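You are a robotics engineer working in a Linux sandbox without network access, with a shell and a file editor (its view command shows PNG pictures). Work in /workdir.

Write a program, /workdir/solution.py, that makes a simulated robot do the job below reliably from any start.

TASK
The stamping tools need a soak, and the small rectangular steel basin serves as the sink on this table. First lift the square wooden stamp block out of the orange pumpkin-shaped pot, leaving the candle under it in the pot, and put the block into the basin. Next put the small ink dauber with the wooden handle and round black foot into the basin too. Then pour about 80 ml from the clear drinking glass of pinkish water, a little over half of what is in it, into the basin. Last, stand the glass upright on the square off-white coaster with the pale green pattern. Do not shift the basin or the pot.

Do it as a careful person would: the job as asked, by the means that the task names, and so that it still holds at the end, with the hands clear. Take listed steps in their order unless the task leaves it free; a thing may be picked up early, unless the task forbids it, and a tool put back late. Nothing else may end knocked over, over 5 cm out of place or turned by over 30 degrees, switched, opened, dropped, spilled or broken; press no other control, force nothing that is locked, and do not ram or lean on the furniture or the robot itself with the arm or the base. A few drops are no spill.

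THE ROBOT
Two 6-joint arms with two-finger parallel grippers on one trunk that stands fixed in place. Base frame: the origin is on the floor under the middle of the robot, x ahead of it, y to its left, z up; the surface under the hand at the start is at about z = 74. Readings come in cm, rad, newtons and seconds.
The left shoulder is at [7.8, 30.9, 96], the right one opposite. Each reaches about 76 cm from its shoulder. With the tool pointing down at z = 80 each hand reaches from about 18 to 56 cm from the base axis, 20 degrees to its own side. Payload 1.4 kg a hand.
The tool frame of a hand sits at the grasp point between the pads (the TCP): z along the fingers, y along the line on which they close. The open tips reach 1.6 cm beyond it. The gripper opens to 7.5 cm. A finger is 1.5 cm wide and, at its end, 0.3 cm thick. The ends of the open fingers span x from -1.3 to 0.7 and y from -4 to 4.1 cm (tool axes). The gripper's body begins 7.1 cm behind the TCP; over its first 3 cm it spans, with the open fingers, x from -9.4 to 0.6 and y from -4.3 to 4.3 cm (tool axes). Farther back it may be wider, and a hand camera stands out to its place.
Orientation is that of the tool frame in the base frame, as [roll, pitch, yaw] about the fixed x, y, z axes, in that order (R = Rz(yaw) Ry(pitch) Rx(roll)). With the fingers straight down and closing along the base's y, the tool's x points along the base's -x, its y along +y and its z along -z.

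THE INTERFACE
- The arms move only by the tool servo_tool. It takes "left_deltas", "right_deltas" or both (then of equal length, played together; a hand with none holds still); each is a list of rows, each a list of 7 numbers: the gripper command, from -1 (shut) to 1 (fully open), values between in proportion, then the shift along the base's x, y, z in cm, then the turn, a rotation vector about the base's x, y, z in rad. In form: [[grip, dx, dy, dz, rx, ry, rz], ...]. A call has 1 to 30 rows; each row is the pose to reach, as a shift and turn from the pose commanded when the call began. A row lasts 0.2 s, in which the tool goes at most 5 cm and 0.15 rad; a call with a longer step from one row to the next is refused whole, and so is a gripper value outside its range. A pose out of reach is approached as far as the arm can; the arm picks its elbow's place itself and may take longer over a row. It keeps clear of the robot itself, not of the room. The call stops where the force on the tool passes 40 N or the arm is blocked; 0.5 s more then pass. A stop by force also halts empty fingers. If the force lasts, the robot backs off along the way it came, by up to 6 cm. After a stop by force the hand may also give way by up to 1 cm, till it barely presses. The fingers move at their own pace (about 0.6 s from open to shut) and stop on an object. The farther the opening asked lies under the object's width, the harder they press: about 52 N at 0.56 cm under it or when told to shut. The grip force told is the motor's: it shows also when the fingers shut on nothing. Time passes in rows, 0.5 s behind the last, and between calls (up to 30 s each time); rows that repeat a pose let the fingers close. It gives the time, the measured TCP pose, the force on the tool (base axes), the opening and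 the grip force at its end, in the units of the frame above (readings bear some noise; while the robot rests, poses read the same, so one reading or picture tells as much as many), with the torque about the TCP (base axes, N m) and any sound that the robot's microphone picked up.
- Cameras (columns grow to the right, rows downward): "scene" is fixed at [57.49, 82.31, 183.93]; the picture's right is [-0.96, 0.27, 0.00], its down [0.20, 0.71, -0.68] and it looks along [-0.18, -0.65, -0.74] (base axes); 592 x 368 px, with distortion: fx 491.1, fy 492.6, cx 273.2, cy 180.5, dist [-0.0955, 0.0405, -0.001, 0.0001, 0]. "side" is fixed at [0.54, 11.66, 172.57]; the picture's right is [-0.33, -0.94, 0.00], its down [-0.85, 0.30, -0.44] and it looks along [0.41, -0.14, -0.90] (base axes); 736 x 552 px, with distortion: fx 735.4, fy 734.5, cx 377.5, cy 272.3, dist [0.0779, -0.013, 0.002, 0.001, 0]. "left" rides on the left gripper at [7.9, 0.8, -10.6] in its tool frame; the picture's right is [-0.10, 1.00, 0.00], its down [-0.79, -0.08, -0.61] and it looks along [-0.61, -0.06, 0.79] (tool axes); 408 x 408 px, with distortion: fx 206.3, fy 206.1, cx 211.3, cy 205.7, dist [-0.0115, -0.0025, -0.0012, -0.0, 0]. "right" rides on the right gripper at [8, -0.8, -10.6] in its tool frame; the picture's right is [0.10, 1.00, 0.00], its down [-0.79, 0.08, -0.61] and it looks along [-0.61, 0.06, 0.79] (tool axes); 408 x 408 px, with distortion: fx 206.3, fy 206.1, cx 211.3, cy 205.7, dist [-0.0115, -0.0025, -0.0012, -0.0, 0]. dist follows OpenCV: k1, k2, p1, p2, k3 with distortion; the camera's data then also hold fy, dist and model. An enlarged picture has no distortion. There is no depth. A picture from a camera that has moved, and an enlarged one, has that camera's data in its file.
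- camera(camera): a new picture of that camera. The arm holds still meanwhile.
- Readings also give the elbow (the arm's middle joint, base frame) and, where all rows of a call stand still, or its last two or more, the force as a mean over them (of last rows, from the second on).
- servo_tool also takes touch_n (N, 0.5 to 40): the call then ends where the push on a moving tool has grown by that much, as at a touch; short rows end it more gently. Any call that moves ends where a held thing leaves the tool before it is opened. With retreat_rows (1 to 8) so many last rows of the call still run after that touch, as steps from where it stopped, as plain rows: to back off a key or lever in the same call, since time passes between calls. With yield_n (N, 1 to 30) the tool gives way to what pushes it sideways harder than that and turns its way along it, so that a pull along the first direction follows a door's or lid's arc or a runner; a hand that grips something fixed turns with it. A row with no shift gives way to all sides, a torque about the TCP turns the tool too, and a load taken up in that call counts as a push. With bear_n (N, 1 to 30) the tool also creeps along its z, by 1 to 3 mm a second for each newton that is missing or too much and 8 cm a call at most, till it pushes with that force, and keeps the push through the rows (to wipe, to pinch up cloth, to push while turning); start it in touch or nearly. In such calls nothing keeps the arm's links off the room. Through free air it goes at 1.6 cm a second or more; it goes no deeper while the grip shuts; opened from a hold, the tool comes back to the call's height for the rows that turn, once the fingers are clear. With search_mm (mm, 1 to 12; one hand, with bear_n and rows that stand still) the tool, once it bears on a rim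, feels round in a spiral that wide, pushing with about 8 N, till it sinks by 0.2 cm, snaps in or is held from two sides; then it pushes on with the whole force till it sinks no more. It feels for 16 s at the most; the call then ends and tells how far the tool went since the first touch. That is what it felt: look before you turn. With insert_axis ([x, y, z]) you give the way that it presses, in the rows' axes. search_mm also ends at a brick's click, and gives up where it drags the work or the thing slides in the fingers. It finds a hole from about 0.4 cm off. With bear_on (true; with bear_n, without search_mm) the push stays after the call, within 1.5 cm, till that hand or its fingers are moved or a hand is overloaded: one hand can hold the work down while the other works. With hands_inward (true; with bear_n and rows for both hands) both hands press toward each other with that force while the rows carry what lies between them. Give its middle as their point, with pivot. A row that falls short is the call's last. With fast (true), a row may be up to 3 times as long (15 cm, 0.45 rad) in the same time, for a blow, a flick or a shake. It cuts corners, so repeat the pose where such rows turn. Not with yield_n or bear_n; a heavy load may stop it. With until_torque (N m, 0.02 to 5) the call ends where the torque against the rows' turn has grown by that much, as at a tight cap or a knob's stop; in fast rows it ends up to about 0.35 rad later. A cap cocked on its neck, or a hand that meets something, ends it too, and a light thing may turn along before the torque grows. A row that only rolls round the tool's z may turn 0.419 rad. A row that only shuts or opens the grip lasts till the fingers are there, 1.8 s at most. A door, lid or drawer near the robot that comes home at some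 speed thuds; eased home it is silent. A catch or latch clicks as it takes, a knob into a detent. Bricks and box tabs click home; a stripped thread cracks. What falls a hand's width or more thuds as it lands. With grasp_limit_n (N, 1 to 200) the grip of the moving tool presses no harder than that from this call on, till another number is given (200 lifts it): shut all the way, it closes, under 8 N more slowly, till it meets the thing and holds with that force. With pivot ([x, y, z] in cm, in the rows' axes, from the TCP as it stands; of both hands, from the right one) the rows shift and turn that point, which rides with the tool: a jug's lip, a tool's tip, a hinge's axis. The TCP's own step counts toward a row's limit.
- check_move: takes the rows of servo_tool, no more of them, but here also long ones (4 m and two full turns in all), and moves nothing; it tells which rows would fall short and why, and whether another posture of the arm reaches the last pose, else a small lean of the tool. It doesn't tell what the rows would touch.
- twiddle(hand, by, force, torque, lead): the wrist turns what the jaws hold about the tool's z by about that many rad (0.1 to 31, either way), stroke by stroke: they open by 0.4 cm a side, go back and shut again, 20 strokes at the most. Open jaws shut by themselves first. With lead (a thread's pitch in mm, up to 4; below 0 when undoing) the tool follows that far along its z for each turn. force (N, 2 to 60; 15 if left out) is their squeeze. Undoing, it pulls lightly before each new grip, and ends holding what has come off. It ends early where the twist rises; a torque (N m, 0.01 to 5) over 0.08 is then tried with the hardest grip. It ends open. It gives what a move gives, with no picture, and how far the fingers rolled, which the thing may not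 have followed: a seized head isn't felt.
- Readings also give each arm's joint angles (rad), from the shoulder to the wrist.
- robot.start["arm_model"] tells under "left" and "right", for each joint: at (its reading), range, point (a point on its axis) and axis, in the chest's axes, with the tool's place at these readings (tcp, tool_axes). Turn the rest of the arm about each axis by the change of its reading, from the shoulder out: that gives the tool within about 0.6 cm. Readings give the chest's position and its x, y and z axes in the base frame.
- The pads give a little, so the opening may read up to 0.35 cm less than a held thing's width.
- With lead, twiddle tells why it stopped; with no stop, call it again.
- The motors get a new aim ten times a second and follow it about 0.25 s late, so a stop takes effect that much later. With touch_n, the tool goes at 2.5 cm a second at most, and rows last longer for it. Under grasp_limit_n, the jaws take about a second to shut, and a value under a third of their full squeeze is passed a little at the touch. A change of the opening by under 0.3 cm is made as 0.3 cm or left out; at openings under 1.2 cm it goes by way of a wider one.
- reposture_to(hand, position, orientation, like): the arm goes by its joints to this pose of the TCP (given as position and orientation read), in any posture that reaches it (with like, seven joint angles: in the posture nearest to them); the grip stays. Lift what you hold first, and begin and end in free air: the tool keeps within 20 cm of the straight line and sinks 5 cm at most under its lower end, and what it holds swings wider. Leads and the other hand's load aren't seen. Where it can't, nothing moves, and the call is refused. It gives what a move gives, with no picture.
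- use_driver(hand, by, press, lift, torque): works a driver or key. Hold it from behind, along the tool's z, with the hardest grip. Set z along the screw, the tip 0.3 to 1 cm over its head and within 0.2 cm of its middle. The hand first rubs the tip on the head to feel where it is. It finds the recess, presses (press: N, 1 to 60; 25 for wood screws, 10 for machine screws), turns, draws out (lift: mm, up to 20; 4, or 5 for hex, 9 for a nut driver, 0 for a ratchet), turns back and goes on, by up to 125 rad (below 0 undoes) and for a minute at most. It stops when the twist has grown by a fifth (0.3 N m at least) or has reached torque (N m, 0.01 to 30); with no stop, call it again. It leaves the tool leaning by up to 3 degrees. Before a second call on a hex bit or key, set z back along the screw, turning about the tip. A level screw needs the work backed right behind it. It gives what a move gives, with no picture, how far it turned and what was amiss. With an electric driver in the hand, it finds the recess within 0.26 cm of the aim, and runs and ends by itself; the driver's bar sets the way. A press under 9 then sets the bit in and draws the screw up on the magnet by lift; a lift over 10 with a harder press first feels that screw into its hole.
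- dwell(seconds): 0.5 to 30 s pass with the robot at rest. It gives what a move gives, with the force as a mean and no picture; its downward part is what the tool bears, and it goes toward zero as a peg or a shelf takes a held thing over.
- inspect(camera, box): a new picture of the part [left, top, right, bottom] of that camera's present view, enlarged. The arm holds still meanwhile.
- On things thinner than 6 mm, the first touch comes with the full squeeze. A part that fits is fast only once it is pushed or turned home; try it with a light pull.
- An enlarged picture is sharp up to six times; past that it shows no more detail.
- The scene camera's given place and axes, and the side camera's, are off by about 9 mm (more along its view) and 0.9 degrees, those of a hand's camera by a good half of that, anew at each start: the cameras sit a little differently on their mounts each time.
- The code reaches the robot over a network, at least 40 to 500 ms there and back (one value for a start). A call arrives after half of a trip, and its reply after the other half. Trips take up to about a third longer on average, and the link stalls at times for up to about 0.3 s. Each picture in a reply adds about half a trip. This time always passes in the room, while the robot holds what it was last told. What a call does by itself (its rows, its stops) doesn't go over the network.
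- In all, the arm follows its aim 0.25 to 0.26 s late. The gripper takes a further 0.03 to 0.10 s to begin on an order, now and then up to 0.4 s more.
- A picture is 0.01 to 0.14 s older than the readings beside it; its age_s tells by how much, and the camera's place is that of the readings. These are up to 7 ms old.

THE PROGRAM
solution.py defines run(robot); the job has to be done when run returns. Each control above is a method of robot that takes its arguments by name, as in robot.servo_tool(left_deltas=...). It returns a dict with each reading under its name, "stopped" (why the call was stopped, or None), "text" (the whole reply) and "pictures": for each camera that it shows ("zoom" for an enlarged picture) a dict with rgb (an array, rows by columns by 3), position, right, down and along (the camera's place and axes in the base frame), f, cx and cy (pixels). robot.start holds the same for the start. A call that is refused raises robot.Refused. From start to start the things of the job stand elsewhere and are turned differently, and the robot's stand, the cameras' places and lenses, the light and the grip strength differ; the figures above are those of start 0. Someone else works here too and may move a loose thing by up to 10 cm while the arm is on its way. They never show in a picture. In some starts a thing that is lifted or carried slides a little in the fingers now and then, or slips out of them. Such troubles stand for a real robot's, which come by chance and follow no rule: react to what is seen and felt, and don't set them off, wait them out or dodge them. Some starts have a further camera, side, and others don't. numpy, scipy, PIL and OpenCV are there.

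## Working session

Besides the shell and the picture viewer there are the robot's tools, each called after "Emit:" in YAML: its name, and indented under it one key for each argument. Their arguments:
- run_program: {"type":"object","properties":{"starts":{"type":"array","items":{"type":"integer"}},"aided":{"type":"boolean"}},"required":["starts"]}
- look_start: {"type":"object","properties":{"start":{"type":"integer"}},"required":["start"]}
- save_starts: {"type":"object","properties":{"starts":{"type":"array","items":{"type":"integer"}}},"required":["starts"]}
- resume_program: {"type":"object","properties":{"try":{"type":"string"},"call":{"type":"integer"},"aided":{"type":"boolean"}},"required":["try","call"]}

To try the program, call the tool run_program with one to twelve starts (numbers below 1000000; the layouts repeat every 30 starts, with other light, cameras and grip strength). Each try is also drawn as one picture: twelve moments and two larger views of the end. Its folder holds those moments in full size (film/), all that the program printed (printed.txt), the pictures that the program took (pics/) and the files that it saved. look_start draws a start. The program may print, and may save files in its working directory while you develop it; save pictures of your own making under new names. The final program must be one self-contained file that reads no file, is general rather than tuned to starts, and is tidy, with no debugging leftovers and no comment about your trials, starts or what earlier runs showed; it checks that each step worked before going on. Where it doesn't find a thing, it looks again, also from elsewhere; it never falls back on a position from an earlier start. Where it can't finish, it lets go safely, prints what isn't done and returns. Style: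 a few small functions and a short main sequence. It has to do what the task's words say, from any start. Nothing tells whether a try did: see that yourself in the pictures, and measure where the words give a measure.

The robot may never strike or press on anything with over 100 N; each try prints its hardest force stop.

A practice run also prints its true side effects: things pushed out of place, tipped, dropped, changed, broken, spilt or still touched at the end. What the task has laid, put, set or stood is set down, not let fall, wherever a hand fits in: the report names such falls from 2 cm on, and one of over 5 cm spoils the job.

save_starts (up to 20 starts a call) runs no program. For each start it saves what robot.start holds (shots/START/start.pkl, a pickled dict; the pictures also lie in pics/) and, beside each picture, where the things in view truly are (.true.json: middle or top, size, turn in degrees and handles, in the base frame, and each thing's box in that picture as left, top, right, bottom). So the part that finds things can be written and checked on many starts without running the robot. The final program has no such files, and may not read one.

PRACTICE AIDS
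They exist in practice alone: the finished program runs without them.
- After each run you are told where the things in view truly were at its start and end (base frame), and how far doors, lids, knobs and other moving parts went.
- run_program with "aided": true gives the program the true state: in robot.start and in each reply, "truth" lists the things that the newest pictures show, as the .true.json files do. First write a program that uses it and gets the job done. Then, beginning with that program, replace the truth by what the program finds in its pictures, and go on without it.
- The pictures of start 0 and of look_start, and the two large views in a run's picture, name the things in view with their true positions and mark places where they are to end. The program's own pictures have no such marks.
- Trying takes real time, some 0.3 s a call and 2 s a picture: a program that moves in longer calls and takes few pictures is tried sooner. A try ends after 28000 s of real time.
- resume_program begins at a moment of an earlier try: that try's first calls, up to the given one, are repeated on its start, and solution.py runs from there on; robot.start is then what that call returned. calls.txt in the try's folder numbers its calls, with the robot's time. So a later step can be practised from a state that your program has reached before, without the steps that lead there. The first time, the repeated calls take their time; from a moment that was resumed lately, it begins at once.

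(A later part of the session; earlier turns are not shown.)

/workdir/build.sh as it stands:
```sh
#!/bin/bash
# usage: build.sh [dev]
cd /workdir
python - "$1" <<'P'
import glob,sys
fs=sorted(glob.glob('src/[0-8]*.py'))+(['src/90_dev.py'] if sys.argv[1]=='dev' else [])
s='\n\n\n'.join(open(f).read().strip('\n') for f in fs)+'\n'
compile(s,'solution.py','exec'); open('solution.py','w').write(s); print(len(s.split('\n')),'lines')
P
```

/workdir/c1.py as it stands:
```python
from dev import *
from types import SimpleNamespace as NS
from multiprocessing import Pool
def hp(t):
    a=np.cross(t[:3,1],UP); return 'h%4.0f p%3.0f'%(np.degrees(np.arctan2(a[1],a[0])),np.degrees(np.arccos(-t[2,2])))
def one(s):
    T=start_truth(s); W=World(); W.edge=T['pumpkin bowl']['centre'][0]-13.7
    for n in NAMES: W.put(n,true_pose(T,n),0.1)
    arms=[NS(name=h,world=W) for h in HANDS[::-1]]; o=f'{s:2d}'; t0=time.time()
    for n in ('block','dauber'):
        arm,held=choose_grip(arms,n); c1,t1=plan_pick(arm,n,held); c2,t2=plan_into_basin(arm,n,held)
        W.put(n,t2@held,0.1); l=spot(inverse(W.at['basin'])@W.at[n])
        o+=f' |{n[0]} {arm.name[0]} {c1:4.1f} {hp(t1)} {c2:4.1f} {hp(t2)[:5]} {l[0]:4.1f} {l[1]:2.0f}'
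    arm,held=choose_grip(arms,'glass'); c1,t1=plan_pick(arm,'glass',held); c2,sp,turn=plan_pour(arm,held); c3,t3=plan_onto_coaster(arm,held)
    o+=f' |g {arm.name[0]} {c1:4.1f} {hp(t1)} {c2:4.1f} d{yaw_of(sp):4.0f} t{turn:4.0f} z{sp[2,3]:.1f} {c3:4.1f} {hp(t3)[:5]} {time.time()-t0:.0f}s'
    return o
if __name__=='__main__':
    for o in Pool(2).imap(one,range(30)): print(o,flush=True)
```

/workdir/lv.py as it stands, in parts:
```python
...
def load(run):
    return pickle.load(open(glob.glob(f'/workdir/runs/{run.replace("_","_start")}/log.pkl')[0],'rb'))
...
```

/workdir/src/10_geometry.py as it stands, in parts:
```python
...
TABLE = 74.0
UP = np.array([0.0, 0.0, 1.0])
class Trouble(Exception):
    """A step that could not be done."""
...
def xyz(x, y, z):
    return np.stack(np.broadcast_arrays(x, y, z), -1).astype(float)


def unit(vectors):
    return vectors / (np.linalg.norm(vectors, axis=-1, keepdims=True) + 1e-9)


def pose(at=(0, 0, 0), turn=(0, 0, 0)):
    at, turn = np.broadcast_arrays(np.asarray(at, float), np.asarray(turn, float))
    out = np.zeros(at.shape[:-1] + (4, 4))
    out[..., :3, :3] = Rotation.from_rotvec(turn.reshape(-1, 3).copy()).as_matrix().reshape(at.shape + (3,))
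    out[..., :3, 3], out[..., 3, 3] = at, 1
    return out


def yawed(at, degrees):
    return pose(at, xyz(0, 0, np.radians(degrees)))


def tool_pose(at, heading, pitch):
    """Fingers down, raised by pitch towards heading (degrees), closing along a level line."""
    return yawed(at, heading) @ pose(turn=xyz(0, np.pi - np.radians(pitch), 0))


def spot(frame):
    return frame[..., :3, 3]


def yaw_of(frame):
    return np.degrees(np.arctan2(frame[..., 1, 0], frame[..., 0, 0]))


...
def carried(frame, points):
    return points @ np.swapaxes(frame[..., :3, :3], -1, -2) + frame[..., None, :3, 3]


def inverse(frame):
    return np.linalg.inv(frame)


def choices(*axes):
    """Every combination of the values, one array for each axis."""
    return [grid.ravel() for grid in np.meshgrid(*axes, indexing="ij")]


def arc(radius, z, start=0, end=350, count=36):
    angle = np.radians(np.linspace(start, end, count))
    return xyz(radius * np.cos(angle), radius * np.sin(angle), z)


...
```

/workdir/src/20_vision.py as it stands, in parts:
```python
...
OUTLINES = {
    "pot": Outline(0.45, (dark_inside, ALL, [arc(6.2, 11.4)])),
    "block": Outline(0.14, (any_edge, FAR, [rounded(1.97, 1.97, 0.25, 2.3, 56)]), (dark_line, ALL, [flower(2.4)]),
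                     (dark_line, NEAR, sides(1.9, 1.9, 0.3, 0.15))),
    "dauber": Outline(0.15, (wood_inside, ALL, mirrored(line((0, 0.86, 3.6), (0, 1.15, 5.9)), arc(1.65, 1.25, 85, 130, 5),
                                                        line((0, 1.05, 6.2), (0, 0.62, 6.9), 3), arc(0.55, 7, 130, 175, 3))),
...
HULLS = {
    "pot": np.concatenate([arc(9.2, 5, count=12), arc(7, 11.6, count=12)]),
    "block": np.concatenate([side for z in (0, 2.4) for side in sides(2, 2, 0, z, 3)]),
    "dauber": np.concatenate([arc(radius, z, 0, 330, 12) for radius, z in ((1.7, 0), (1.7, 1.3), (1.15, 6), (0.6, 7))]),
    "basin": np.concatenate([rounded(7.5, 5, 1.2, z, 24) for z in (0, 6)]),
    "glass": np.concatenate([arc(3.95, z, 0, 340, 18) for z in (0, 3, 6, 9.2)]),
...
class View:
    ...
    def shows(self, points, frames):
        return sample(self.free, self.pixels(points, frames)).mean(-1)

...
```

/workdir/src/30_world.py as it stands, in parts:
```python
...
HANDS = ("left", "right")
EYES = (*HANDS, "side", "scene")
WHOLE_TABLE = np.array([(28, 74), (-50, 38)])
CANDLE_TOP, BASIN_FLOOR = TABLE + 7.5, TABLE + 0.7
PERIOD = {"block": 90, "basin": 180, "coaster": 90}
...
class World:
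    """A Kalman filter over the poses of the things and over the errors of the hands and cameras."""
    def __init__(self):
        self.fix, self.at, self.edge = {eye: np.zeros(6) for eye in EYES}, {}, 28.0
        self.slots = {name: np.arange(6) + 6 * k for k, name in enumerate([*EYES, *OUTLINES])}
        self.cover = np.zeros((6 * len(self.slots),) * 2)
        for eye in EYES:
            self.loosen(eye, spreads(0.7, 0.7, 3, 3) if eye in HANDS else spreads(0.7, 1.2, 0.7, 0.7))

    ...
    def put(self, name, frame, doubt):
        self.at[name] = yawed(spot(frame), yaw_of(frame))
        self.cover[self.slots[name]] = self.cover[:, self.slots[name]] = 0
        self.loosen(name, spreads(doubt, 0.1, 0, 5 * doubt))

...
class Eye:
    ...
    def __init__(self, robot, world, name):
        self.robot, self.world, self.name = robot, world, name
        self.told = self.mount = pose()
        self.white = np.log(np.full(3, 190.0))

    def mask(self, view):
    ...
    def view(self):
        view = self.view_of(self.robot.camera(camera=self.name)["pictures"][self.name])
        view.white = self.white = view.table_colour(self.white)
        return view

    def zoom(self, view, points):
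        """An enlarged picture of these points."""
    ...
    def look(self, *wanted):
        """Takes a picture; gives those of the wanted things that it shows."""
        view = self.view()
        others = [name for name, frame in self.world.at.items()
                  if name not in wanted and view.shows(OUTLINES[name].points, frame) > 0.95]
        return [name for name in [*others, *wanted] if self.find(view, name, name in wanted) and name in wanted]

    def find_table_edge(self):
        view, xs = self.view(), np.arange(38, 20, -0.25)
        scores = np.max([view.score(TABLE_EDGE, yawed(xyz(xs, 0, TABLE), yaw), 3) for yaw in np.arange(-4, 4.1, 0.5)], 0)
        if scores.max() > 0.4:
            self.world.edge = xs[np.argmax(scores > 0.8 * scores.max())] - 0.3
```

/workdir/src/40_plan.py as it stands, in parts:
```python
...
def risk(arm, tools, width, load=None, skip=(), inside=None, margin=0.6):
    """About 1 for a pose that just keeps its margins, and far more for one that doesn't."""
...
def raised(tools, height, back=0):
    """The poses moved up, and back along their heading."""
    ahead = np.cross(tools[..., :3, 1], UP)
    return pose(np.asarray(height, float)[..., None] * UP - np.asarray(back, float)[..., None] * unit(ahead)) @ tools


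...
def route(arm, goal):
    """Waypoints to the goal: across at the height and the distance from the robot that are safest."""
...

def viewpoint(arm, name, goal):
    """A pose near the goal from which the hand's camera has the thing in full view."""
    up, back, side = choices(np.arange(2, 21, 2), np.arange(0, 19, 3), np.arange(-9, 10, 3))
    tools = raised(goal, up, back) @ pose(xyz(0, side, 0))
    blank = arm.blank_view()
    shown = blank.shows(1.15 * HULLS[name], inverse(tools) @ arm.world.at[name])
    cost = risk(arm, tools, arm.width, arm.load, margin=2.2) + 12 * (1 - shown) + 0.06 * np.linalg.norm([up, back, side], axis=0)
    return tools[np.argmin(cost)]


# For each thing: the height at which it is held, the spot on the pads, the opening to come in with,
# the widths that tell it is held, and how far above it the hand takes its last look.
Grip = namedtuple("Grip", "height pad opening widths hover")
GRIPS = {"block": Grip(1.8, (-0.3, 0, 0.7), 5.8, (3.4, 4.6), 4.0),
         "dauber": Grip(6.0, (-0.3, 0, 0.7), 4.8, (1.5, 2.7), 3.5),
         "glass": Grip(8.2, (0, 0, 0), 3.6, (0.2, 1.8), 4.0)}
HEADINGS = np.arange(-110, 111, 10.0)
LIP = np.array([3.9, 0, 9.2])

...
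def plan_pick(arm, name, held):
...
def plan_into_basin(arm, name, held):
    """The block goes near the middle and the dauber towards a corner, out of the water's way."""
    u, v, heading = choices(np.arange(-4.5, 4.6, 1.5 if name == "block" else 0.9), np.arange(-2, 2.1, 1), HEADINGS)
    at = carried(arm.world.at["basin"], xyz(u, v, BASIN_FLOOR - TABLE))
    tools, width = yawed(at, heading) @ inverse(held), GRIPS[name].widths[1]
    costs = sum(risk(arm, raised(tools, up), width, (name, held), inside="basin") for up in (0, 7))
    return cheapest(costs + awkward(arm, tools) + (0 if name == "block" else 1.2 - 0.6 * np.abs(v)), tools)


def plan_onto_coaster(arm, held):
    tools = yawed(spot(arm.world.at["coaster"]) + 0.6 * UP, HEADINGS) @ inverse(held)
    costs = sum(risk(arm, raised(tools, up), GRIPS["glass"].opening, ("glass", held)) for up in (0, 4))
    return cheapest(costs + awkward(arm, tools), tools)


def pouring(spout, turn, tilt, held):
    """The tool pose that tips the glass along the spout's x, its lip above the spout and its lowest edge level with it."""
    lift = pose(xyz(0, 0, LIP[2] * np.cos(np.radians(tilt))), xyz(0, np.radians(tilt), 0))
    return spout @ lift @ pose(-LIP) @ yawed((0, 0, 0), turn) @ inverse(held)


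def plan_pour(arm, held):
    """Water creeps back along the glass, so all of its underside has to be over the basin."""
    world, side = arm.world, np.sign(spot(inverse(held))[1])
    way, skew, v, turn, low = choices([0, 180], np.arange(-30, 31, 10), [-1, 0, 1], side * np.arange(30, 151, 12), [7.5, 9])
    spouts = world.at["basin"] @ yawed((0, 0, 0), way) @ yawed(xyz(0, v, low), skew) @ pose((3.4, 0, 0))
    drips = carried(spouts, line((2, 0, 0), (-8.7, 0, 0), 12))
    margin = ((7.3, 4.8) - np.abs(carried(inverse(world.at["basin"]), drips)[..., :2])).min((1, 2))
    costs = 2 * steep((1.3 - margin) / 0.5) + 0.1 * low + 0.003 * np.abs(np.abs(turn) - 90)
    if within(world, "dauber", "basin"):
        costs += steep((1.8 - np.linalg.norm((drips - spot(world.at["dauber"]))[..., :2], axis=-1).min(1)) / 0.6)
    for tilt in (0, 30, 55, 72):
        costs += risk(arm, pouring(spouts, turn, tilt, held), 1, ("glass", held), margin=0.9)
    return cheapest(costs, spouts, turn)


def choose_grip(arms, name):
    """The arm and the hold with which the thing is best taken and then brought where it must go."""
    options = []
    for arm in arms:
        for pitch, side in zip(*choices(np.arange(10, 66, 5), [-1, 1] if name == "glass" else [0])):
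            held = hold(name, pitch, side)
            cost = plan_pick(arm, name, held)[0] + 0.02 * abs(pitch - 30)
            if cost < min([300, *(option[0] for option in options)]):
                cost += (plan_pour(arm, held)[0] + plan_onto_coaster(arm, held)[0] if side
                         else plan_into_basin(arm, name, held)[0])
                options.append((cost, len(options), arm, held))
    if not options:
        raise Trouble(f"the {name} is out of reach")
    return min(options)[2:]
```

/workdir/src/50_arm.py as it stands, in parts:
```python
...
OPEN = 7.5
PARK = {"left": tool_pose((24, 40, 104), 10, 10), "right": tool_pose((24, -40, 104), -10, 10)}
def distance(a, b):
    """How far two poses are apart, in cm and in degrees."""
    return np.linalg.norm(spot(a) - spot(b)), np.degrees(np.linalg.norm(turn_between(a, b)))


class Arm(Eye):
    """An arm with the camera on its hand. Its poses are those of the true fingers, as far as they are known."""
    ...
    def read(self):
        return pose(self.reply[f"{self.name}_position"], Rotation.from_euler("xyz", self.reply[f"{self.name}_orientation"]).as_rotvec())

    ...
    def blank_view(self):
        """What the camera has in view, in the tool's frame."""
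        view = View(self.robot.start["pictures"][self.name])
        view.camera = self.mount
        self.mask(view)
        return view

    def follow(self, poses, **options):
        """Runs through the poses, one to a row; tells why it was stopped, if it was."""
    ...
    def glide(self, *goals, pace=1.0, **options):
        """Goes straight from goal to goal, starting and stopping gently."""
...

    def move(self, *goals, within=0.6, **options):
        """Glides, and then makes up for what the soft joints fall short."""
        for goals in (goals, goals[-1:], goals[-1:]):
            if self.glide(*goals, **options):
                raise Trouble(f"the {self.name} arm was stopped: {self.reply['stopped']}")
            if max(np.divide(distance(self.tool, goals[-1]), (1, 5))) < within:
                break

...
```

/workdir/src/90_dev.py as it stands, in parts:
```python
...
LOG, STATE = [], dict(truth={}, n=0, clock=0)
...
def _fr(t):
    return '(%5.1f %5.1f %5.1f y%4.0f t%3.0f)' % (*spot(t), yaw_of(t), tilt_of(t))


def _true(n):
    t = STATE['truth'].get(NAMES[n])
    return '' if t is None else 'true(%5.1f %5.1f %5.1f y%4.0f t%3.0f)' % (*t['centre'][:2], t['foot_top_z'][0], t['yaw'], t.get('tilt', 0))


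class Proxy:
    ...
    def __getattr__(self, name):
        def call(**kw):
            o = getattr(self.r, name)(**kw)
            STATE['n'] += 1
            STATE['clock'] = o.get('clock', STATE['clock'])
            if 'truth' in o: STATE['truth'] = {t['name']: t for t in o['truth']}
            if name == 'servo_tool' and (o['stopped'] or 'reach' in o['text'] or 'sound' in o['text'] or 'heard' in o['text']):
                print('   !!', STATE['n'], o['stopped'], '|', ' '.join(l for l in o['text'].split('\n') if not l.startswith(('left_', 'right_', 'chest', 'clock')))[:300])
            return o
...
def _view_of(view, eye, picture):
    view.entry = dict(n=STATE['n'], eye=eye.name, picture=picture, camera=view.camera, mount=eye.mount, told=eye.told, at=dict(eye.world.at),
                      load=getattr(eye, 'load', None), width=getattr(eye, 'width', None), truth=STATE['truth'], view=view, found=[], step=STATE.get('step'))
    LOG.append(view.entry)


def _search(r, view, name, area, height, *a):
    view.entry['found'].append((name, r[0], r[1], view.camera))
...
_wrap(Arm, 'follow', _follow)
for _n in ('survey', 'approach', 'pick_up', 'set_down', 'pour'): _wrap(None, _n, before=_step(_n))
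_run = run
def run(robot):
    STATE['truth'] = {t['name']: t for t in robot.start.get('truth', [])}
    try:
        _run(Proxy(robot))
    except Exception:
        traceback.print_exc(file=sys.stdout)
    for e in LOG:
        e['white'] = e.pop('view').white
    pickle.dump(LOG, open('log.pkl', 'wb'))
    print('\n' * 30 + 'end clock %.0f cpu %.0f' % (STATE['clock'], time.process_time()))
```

View /workdir/v/a.png

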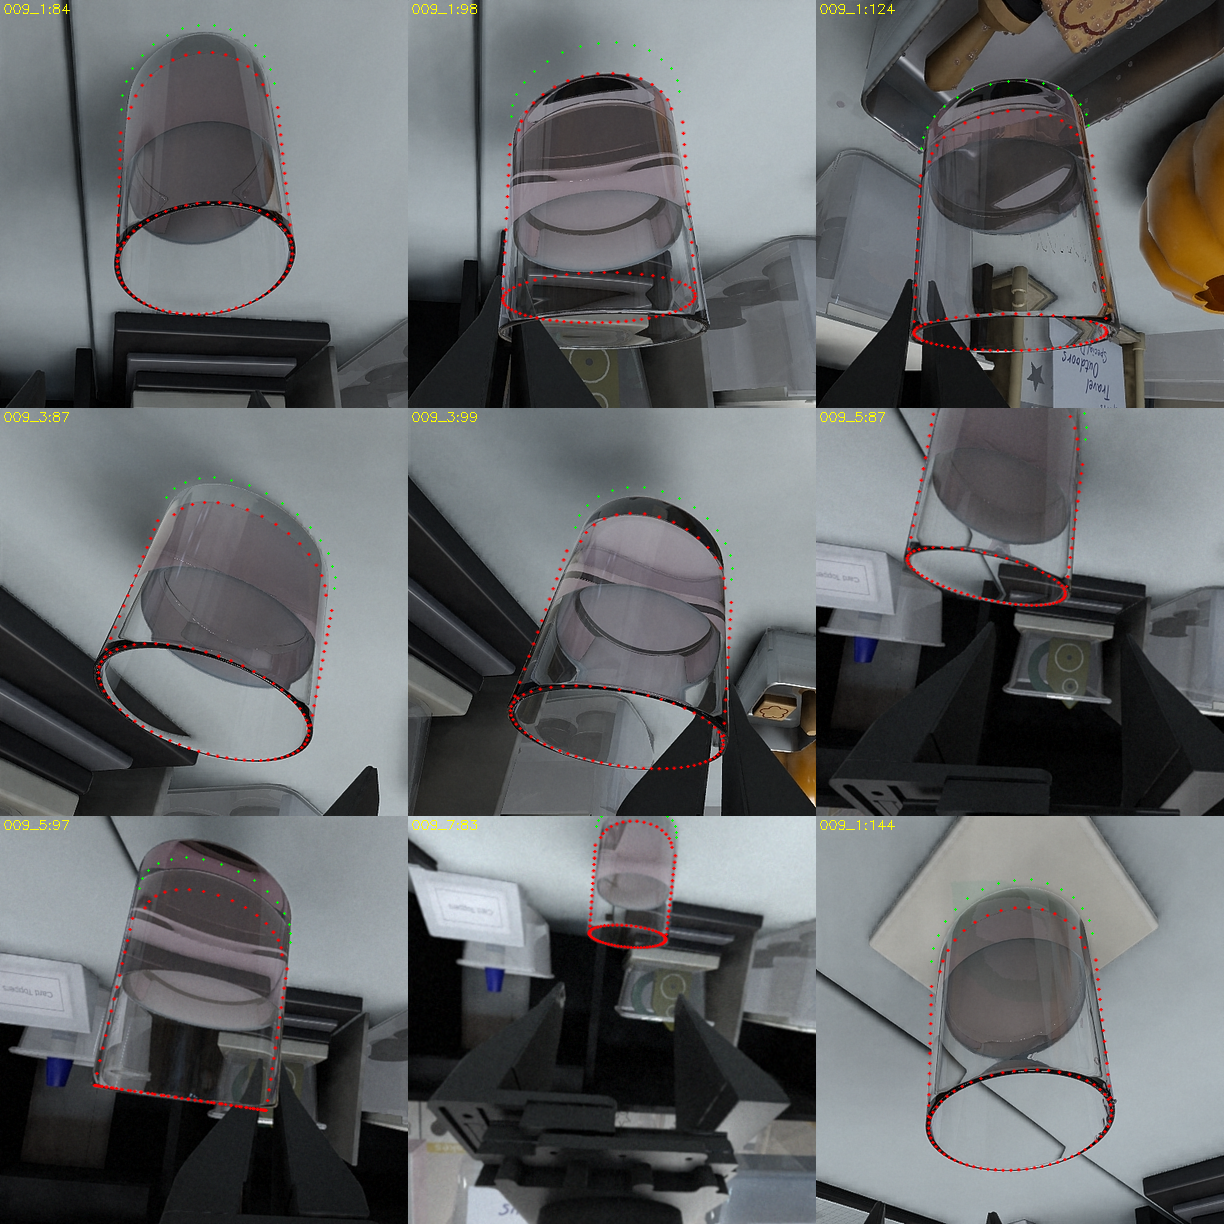

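```bash
cd /workdir; python - <<'E'
p='src/40_plan.py'; s=open(p).read()
a=s.index("def viewpoint("); b=s.index("# For each thing: the height")
s=s[:a]+'''def viewpoint(arm, name, goal, tried=()):
    """A pose near the goal from which the hand's camera looks down on the thing; after vain tries, a new and wider view."""
    thing = arm.world.at[name]
    up, back, side, dip, swing = choices(np.arange(2, 23, 2.5), np.arange(-3, 19, 3), np.arange(-9, 10, 3), [0, 11, 22], [-35, 0, 35])
    tools = yawed(spot(thing), swing) @ pose(-spot(thing)) @ raised(goal, up, back) @ pose(xyz(0, side, 0), xyz(0, np.radians(dip), 0))
    points = np.concatenate([1.15 * HULLS[name], arc(3 + 5 * len(tried), 2, count=18)])
    sight = spot(tools @ arm.mount) - carried(thing, OUTLINES[name].middle[None])
    costs = risk(arm, tools, arm.width, arm.load, margin=2.2) + 12 * (1 - arm.blank_view().shows(points, inverse(tools) @ thing))
    costs += 8 * np.maximum(0.68 - unit(sight)[:, 2], 0) + 0.08 * np.linalg.norm(sight, axis=1) + 0.02 * dip + 0.015 * np.abs(swing)
    for tool in tried:
        costs += np.maximum(5 - 0.5 * np.linalg.norm(spot(tools @ arm.mount) - spot(tool @ arm.mount), axis=1), 0)
    return tools[np.argmin(costs)]


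'''+s[b:]
s=s.replace('''Grip(1.8, (-0.3, 0, 0.7), 5.8, (3.4, 4.6), 4.0)''','''Grip(2.15, (-0.3, 0, 0.7), 5.8, (3.4, 4.6), 4.0)''')
s=s.replace("HEADINGS = np.arange(-110, 111, 10.0)","HEADINGS = np.arange(0, 360, 10.0)")
s=s.replace("xyz(u, v, BASIN_FLOOR - TABLE)","xyz(u, v, RESTS[name])")
s=s.replace("+ 0.6 * UP, HEADINGS)","+ RESTS[\"glass\"] * UP, HEADINGS)")
s=s.replace("LIP = np.array","# How high above the table each thing comes to rest in the end; the block floats.\nRESTS = {\"block\": 0.8, \"dauber\": 0.4, \"glass\": 0.6}\nLIP = np.array")
s=s.replace('''    world, side = arm.world, np.sign(spot(inverse(held))[1])
    way, skew, v, turn, low = choices([0, 180], np.arange(-30, 31, 10), [-1, 0, 1], side * np.arange(30, 151, 12), [7.5, 9])
''','''    world, pinch = arm.world, spot(inverse(held))
    way, skew, v, aside, low = choices([0, 180], np.arange(-30, 31, 10), [-1, 0, 1], np.arange(-72, 73, 12), [7.5, 9])
    turn = 180 - np.degrees(np.arctan2(pinch[1], pinch[0])) + aside
''')
s=s.replace("0.003 * np.abs(np.abs(turn) - 90)","0.003 * np.abs(aside)")
s=s.replace("0.02 * abs(pitch - 30)","((pitch - 20) / 20) ** 2")
open(p,'w').write(s)

p='src/30_world.py'; s=open(p).read()
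s=s.replace("CANDLE_TOP, BASIN_FLOOR = TABLE + 7.5, TABLE + 0.7","CANDLE_TOP = TABLE + 7.5")
s=s.replace("self.fix, self.at, self.edge = {eye: np.zeros(6) for eye in EYES}, {}, 28.0","self.fix, self.at, self.eyes, self.edge = {eye: np.zeros(6) for eye in EYES}, {}, {}, 28.0")
s=s.replace("        self.told = self.mount = pose()\n","        self.told = self.mount = pose()\n        world.eyes[name] = self\n")
open(p,'w').write(s)

p='src/50_arm.py'; s=open(p).read()
a=s.index("    def move(")
s=s[:a]+'''    def move(self, *goals, within=1.5, pace=1.0):
        """Glides, and then makes up for what the soft joints fall short."""
        for goals in (goals, goals[-1:], goals[-1:]):
            if self.glide(*goals, pace=pace):
                raise Trouble(f"the {self.name} arm was stopped: {self.reply['stopped']}")
            if max(np.divide(distance(self.tool, goals[-1]), (1, 4))) < within:
                break

    def travel(self, goal, within=1.5):
        if max(np.divide(distance(self.tool, goal), (1, 4))) > 2:
            self.move(*route(self, goal), within=within, pace=0.7 if self.load else 1.0)

    def descend(self, goal, *heights):
        """The joints stick when they reverse, so the hand is set right in stages of one way down."""
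        for height in heights:
            self.move(raised(goal, height), within=2, pace=0.3)

    def grip(self, opening, force=200):
        self.opening = opening
        self.follow(np.array([self.tool] * 2), grasp_limit_n=force)
'''
open(p,'w').write(s)

p='src/90_dev.py'; s=open(p).read()
s=s.replace("    STATE['truth'] = {t['name']: t for t in robot.start.get('truth', [])}\n","    STATE['truth'] = {t['name']: t for t in robot.start.get('truth', [])}\n    global print\n    real, out, lines = print, open('log.txt', 'w'), []\n\n    def print(*a, **k):\n        real(*a, file=out)\n        out.flush()\n        if not str(a[0]).startswith((' ', '=')): real(*a)\n")
s=s.replace("traceback.print_exc(file=sys.stdout)","print(traceback.format_exc()[-700:])")
s=s.replace("print('\\n' * 30 + 'end clock","print('end clock")
s=s.replace("or 'sound' in o['text'] or 'heard' in o['text']","or 'sound' in o['text'] or 'hear' in o['text'] or 'thud' in o['text']").replace("if name == 'servo_tool' and (","if (")
s=s.replace("o['stopped'], '|',","'|',").replace("'chest', 'clock')","'chest', 'clock', 'right joints', 'left joints')")
s=s.replace("for _n in ('survey', 'approach', 'pick_up', 'set_down', 'pour')","for _n in ('survey', 'approach', 'pick_up', 'set_down', 'pour', 'check_load')")
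s=s.replace("    LOG.append(view.entry)\n","""    LOG.append(view.entry)
    if view.entry['load'] and view.lens[0, 0] < 210:
        print('     %d held %s %s %s' % (STATE['n'], eye.load[0], _fr(eye.tool @ eye.load[1]), _true(eye.load[0])))
""")
open(p,'w').write(s)
E
cat > src/60_steps.py <<'E'
# ---------------------------------------------------------------- the job

LOOKOUTS = [("right", tool_pose((31, -12, 105), 8, 18)), ("right", tool_pose((37, -16, 106), 0, 28)),
            ("left", tool_pose((32, 14, 106), -12, 20)), ("right", tool_pose((30, -20, 98), 0, 10))]


def park(world, but=None):
    for hand in HANDS:
        if world.eyes[hand] is not but and max(distance(world.eyes[hand].tool, PARK[hand])) > 12:
            world.eyes[hand].travel(PARK[hand], 3)


def survey(world, names):
    missing = list(names)
    for hand, place in LOOKOUTS:
        arm = world.eyes[hand]
        park(world, arm)
        arm.travel(place, 3)
        for name in arm.look(*missing):
            missing.remove(name)
        if not missing:
            return
    raise Trouble(f"not found: {', '.join(missing)}")


def approach(arm, name, plan, hover):
    """Brings the hand over the planned pose, looking twice on the way; gives that pose as last corrected."""
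    world, tried = arm.world, []
    for _ in range(6):
        planned, goal = world.at[name], plan()
        arm.travel(viewpoint(arm, name, goal, tried))
        if not arm.look(name):
            tried.append(arm.tool)
            continue
        if max(np.divide(distance(planned, world.at[name]), (2, 8))) > 1:
            planned, goal = world.at[name], plan()
        arm.travel(raised(world.at[name] @ inverse(planned) @ goal, hover), 1)
        arm.look(name)
        if max(np.divide(distance(planned, world.at[name]), (3, 12))) < 1:
            return world.at[name] @ inverse(planned) @ goal
    raise Trouble(f"the {name} is not to be found")


def check_load(arm):
    name, held = arm.load
    arm.zoom(arm.view(), carried(arm.tool @ held, HULLS[name]))
    if not GRIPS[name].widths[0] < arm.width < GRIPS[name].widths[1]:
        raise Trouble(f"the {name} is not in the fingers")


def pick_up(world, name):
    arm, held = choose_grip([world.eyes[hand] for hand in HANDS], name)
    grip = GRIPS[name]
    park(world, arm)
    arm.opening = OPEN
    goal = approach(arm, name, lambda: plan_pick(arm, name, held)[1], grip.hover)
    arm.grip(grip.opening)
    arm.descend(goal, 1.8, 0)
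    arm.grip(0, 60 if name == "glass" else 30)
    if not grip.widths[0] < arm.width < grip.widths[1]:
        raise Trouble(f"the {name} is not in the fingers")
    arm.load = name, inverse(arm.tool) @ world.at.pop(name)
    arm.move(raised(arm.tool, 7), pace=0.4)
    check_load(arm)
    return arm


def set_down(arm, goal, hover):
    check_load(arm)
    name, held = arm.load
    arm.descend(goal, 3, 1.3, 0)
    for _ in range(0 if name == "block" else 4):
        before = arm.tool
        arm.move(raised(before, -0.5))
        if spot(before)[2] - spot(arm.tool)[2] < 0.25:
            break
    arm.view()
    arm.world.put(name, yawed(xyz(*spot(arm.tool @ held)[:2], TABLE + RESTS[name]), yaw_of(arm.tool @ held)), 0.8)
    arm.grip(GRIPS[name].opening if name == "glass" else arm.width + 1.0)
    arm.load = None
    arm.move(raised(arm.tool, hover + 1), pace=0.4)
    arm.opening = OPEN


def into_basin(world, name):
    arm = pick_up(world, name)
    set_down(arm, approach(arm, "basin", lambda: plan_into_basin(arm, *arm.load)[1], 7.5), 7.5)
    arm.travel(viewpoint(arm, "basin", arm.tool))
    arm.look(name)


def pour(arm):
    held, plan = arm.load[1], []

    def start():
        plan[:] = plan_pour(arm, held)[1:]
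        return pouring(*plan, 0, held)

    goal = approach(arm, "basin", start, 0)
    spout, turn = goal @ inverse(pouring(*plan, 0, held)) @ plan[0], plan[1]
    check_load(arm)
    for tilts in (np.linspace(0, 20, 6)[1:], np.linspace(20, 40, 7)[1:], np.linspace(40, 57, 15)[1:], np.r_[np.linspace(57, 65, 8)[1:], [65] * 10]):
        arm.follow(pouring(spout, turn, tilts, held))
        arm.view()
    arm.follow(pouring(spout, turn, np.linspace(65, 0, 26)[1:], held))
    arm.robot.dwell(seconds=3)
    check_load(arm)


def run(robot):
    world = World()
    arms = [Arm(robot, world, hand) for hand in HANDS]
    try:
        survey(world, ["basin", "pot", "dauber", "glass", "coaster"])
        arms[1].find_table_edge()
        world.put("block", pose(7.5 * UP) @ world.at["pot"], 8)
        park(world, arms[0])
        arms[0].travel(LOOKOUTS[2][1], 3)
        arms[0].look("block")
        into_basin(world, "block")
        into_basin(world, "dauber")
        arm = pick_up(world, "glass")
        pour(arm)
        set_down(arm, approach(arm, "coaster", lambda: plan_onto_coaster(arm, arm.load[1])[1], 4), 4)
        arm.travel(viewpoint(arm, "glass", arm.tool))
        arm.look("glass")
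        park(world)
    except Trouble as trouble:
        print("Not done:", trouble)
E
./build.sh dev; python c1.py 2>&1 | cut -c1-170
```

```text
1075 lines
 0 |b l  0.3 h   0 p 20  0.8 h -20 -1.5 -1 |d r  0.0 h  40 p 20  0.8 h  30  3.6  1 |g r  0.5 h  90 p 20  2.1 d-120 t 120 z83.0  0.0 h  20 12s
 1 |b l  0.2 h   0 p 15  0.5 h   0 -3.0  0 |d r  0.3 h  60 p 35  0.7 h  20  2.7  1 |g r  0.0 h   0 p 35  2.7 d 150 t 234 z83.0  0.0 h  10 12s
 2 |b l  1.4 h   0 p 40  0.6 h -10 -1.5  1 |d r  0.0 h  40 p 35  1.0 h  20  3.6 -1 |g r  0.6 h  10 p 60  1.8 d -68 t  99 z83.0  0.0 h  20 11s
 3 |b l  0.5 h   0 p 25  0.2 h -20 -1.5  0 |d r  0.0 h  30 p 20  0.8 h  30  3.6 -1 |g r  0.5 h  80 p 25  1.8 d -90 t  98 z83.0  0.1 h -10 12s
 4 |b l  1.5 h   0 p 40  1.0 h -20  1.5  1 |d l  0.0 h -50 p 40  1.1 h   0 -3.6 -1 |g r  0.4 h  80 p 45  4.1 d-108 t 118 z83.0  0.1 h -10 15s
 5 |b l  0.5 h   0 p 25  1.4 h   0 -3.0  0 |d r  0.2 h  60 p 30  1.0 h  10  1.8 -1 |g r  0.0 h  10 p 30  4.5 d-140 t 124 z83.0  0.0 h  30 13s
 6 |b r  1.6 h  90 p 40  2.1 h  20 -1.5  0 |d r  0.0 h  30 p 45  0.9 h  10  3.6 -1 |g r  0.0 h  10 p 45  4.3 d -85 t 106 z83.0  0.1 h -10 16s
 7 |b r  1.7 h  90 p 35  0.5 h  10  1.5 -1 |d r  0.0 h  20 p 35  0.8 h  10 -3.6  1 |g r  0.4 h  70 p 40  2.7 d -75 t 104 z83.0  0.0 h   0 13s
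 8 |b r  2.0 h  90 p 45  4.9 h  80 -1.5  1 |d r  0.0 h  20 p 45  0.9 h   0  3.6 -1 |g r  0.0 h   0 p 55  2.7 d -67 t 109 z83.0  0.2 h -60 14s
 9 |b l  1.0 h   0 p 35  0.4 h -20 -0.0 -1 |d r  0.0 h  40 p 30  1.6 h -30 -4.5  2 |g r  0.4 h  90 p 35  1.6 d -92 t 114 z83.0  0.0 h -10 12s
10 |b l  0.3 h   0 p 20  0.3 h -60  1.5  0 |d r  0.1 h  70 p 25  0.8 h  40 -3.6 -1 |g r  0.5 h  80 p 20  3.1 d-175 t 156 z83.0  0.0 h  10 12s
11 |b l  0.2 h   0 p 15  0.5 h   0  3.0  0 |d l  0.0 h -50 p 30  0.7 h -20 -2.7  1 |g r  0.2 h -10 p 60  3.9 d 168 t 261 z83.0  0.0 h  20 12s
12 |b l  0.1 h   0 p 15  0.5 h   0  3.0  0 |d l  0.0 h -50 p 25  0.9 h -10 -2.7  1 |g r  1.0 h -70 p 35  4.1 d 175 t 234 z83.0  0.0 h  10 14s
13 |b l  1.0 h   0 p 35  2.5 h -10  1.5 -1 |d r  0.2 h  80 p 30  0.8 h  10 -3.6  1 |g r  0.9 h -70 p 45  2.1 d 124 t 266 z83.0  0.1 h  40 11s
14 |b l  0.2 h   0 p 15  1.1 h -10 -3.0  0 |d l  0.0 h -50 p 35  1.1 h -10  1.8 -1 |g r  0.0 h   0 p 45  5.0 d 148 t 242 z83.0  0.1 h  50 18s
15 |b l  1.0 h   0 p 35  1.8 h -80 -1.5 -1 |d l  0.0 h -40 p 50  1.2 h -20  3.6  1 |g r  0.0 h -10 p 60 17.6 d 162 t 249 z83.0  0.1 h  20 17s
16 |b l  0.1 h   0 p 15  0.5 h   0  3.0  0 |d l  0.0 h -40 p 30  0.7 h -10 -2.7  1 |g r  0.4 h -70 p 35  4.1 d 167 t 234 z83.0  0.0 h  10 14s
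17 |b r  1.7 h  90 p 35  2.1 h -70  1.5  1 |d r  0.0 h  30 p 40  0.9 h  10 -3.6 -1 |g r  0.0 h   0 p 60  2.6 d 151 t 261 z83.0  0.3 h  40 18s
18 |b l  0.2 h   0 p 20  0.8 h -20  3.0  0 |d l  0.0 h -20 p 35  0.9 h -20 -2.7 -1 |g r  0.4 h -20 p 35  2.3 d 138 t 246 z83.0  0.0 h   0 13s
19 |b r  4.9 h  90 p 50  1.8 h   0 -1.5 -1 |d r  0.0 h  40 p 45  0.9 h  10  3.6  1 |g r  0.0 h  20 p 50  4.4 d -92 t 120 z83.0  0.1 h -20 16s
20 |b l  0.3 h   0 p 20  1.4 h  10  3.0  1 |d l  0.0 h -50 p 30  1.0 h -10 -2.7  1 |g r  0.4 h  90 p 40  2.2 d -75 t 116 z83.0  0.0 h  20 14s
21 |b l  1.5 h   0 p 40  2.2 h  10  1.5  0 |d r  0.1 h  70 p 40  1.2 h   0 -3.6  2 |g r  0.3 h  80 p 45  2.3 d -84 t 106 z83.0  0.0 h  10 14s
22 |b r  4.6 h  90 p 50  2.2 h   0 -0.0  1 |d l  0.0 h -40 p 45  1.5 h -10  4.5 -2 |g r  0.0 h  20 p 50  3.1 d -80 t 108 z83.0  0.1 h -10 18s
23 |b l  0.3 h   0 p 20  0.1 h -70  1.5  0 |d r  0.0 h  30 p 20  0.8 h  30 -3.6 -1 |g r  0.5 h -80 p 25  2.1 d 178 t 274 z83.0  0.0 h  10 11s
24 |b l  1.1 h   0 p 35  1.8 h -20 -1.5 -0 |d r  0.0 h  40 p 45  1.1 h  20  3.6 -1 |g r  0.1 h -10 p 65  4.2 d 153 t 259 z83.0  0.0 h  10 12s
25 |b l  0.2 h   0 p 20  1.0 h -10 -1.5 -1 |d r  0.0 h  50 p 20  0.9 h  30  3.6 -1 |g r  0.7 h  80 p 40  1.8 d -73 t  92 z83.0  0.0 h  40 12s
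26 |b r  3.3 h  90 p 45  1.4 h  60  1.5 -1 |d r  0.0 h  40 p 40  1.1 h  20 -3.6  1 |g r  1.2 h -50 p 55  3.4 d 154 t 251 z83.0  0.1 h  40 12s
27 |b l  0.2 h   0 p 20  0.6 h -10  3.0  0 |d l  0.3 h -10 p 30  1.1 h -30 -1.8 -1 |g r  0.0 h -10 p 30  2.4 d 150 t 236 z83.0  0.0 h  20 12s
28 |b l  1.0 h   0 p 35  1.3 h -10 -1.5 -0 |d l  0.0 h -40 p 35  1.2 h   0  3.6  2 |g r  0.5 h  80 p 45  2.5 d-101 t 106 z83.0  0.1 h -20 13s
29 |b l  0.4 h   0 p 25  0.7 h -40  1.5  0 |d l  0.0 h -50 p 35  0.9 h -20 -3.6 -1 |g r  0.0 h  20 p 60  5.5 d-114 t 111 z83.0  0.1 h -10 12s
```

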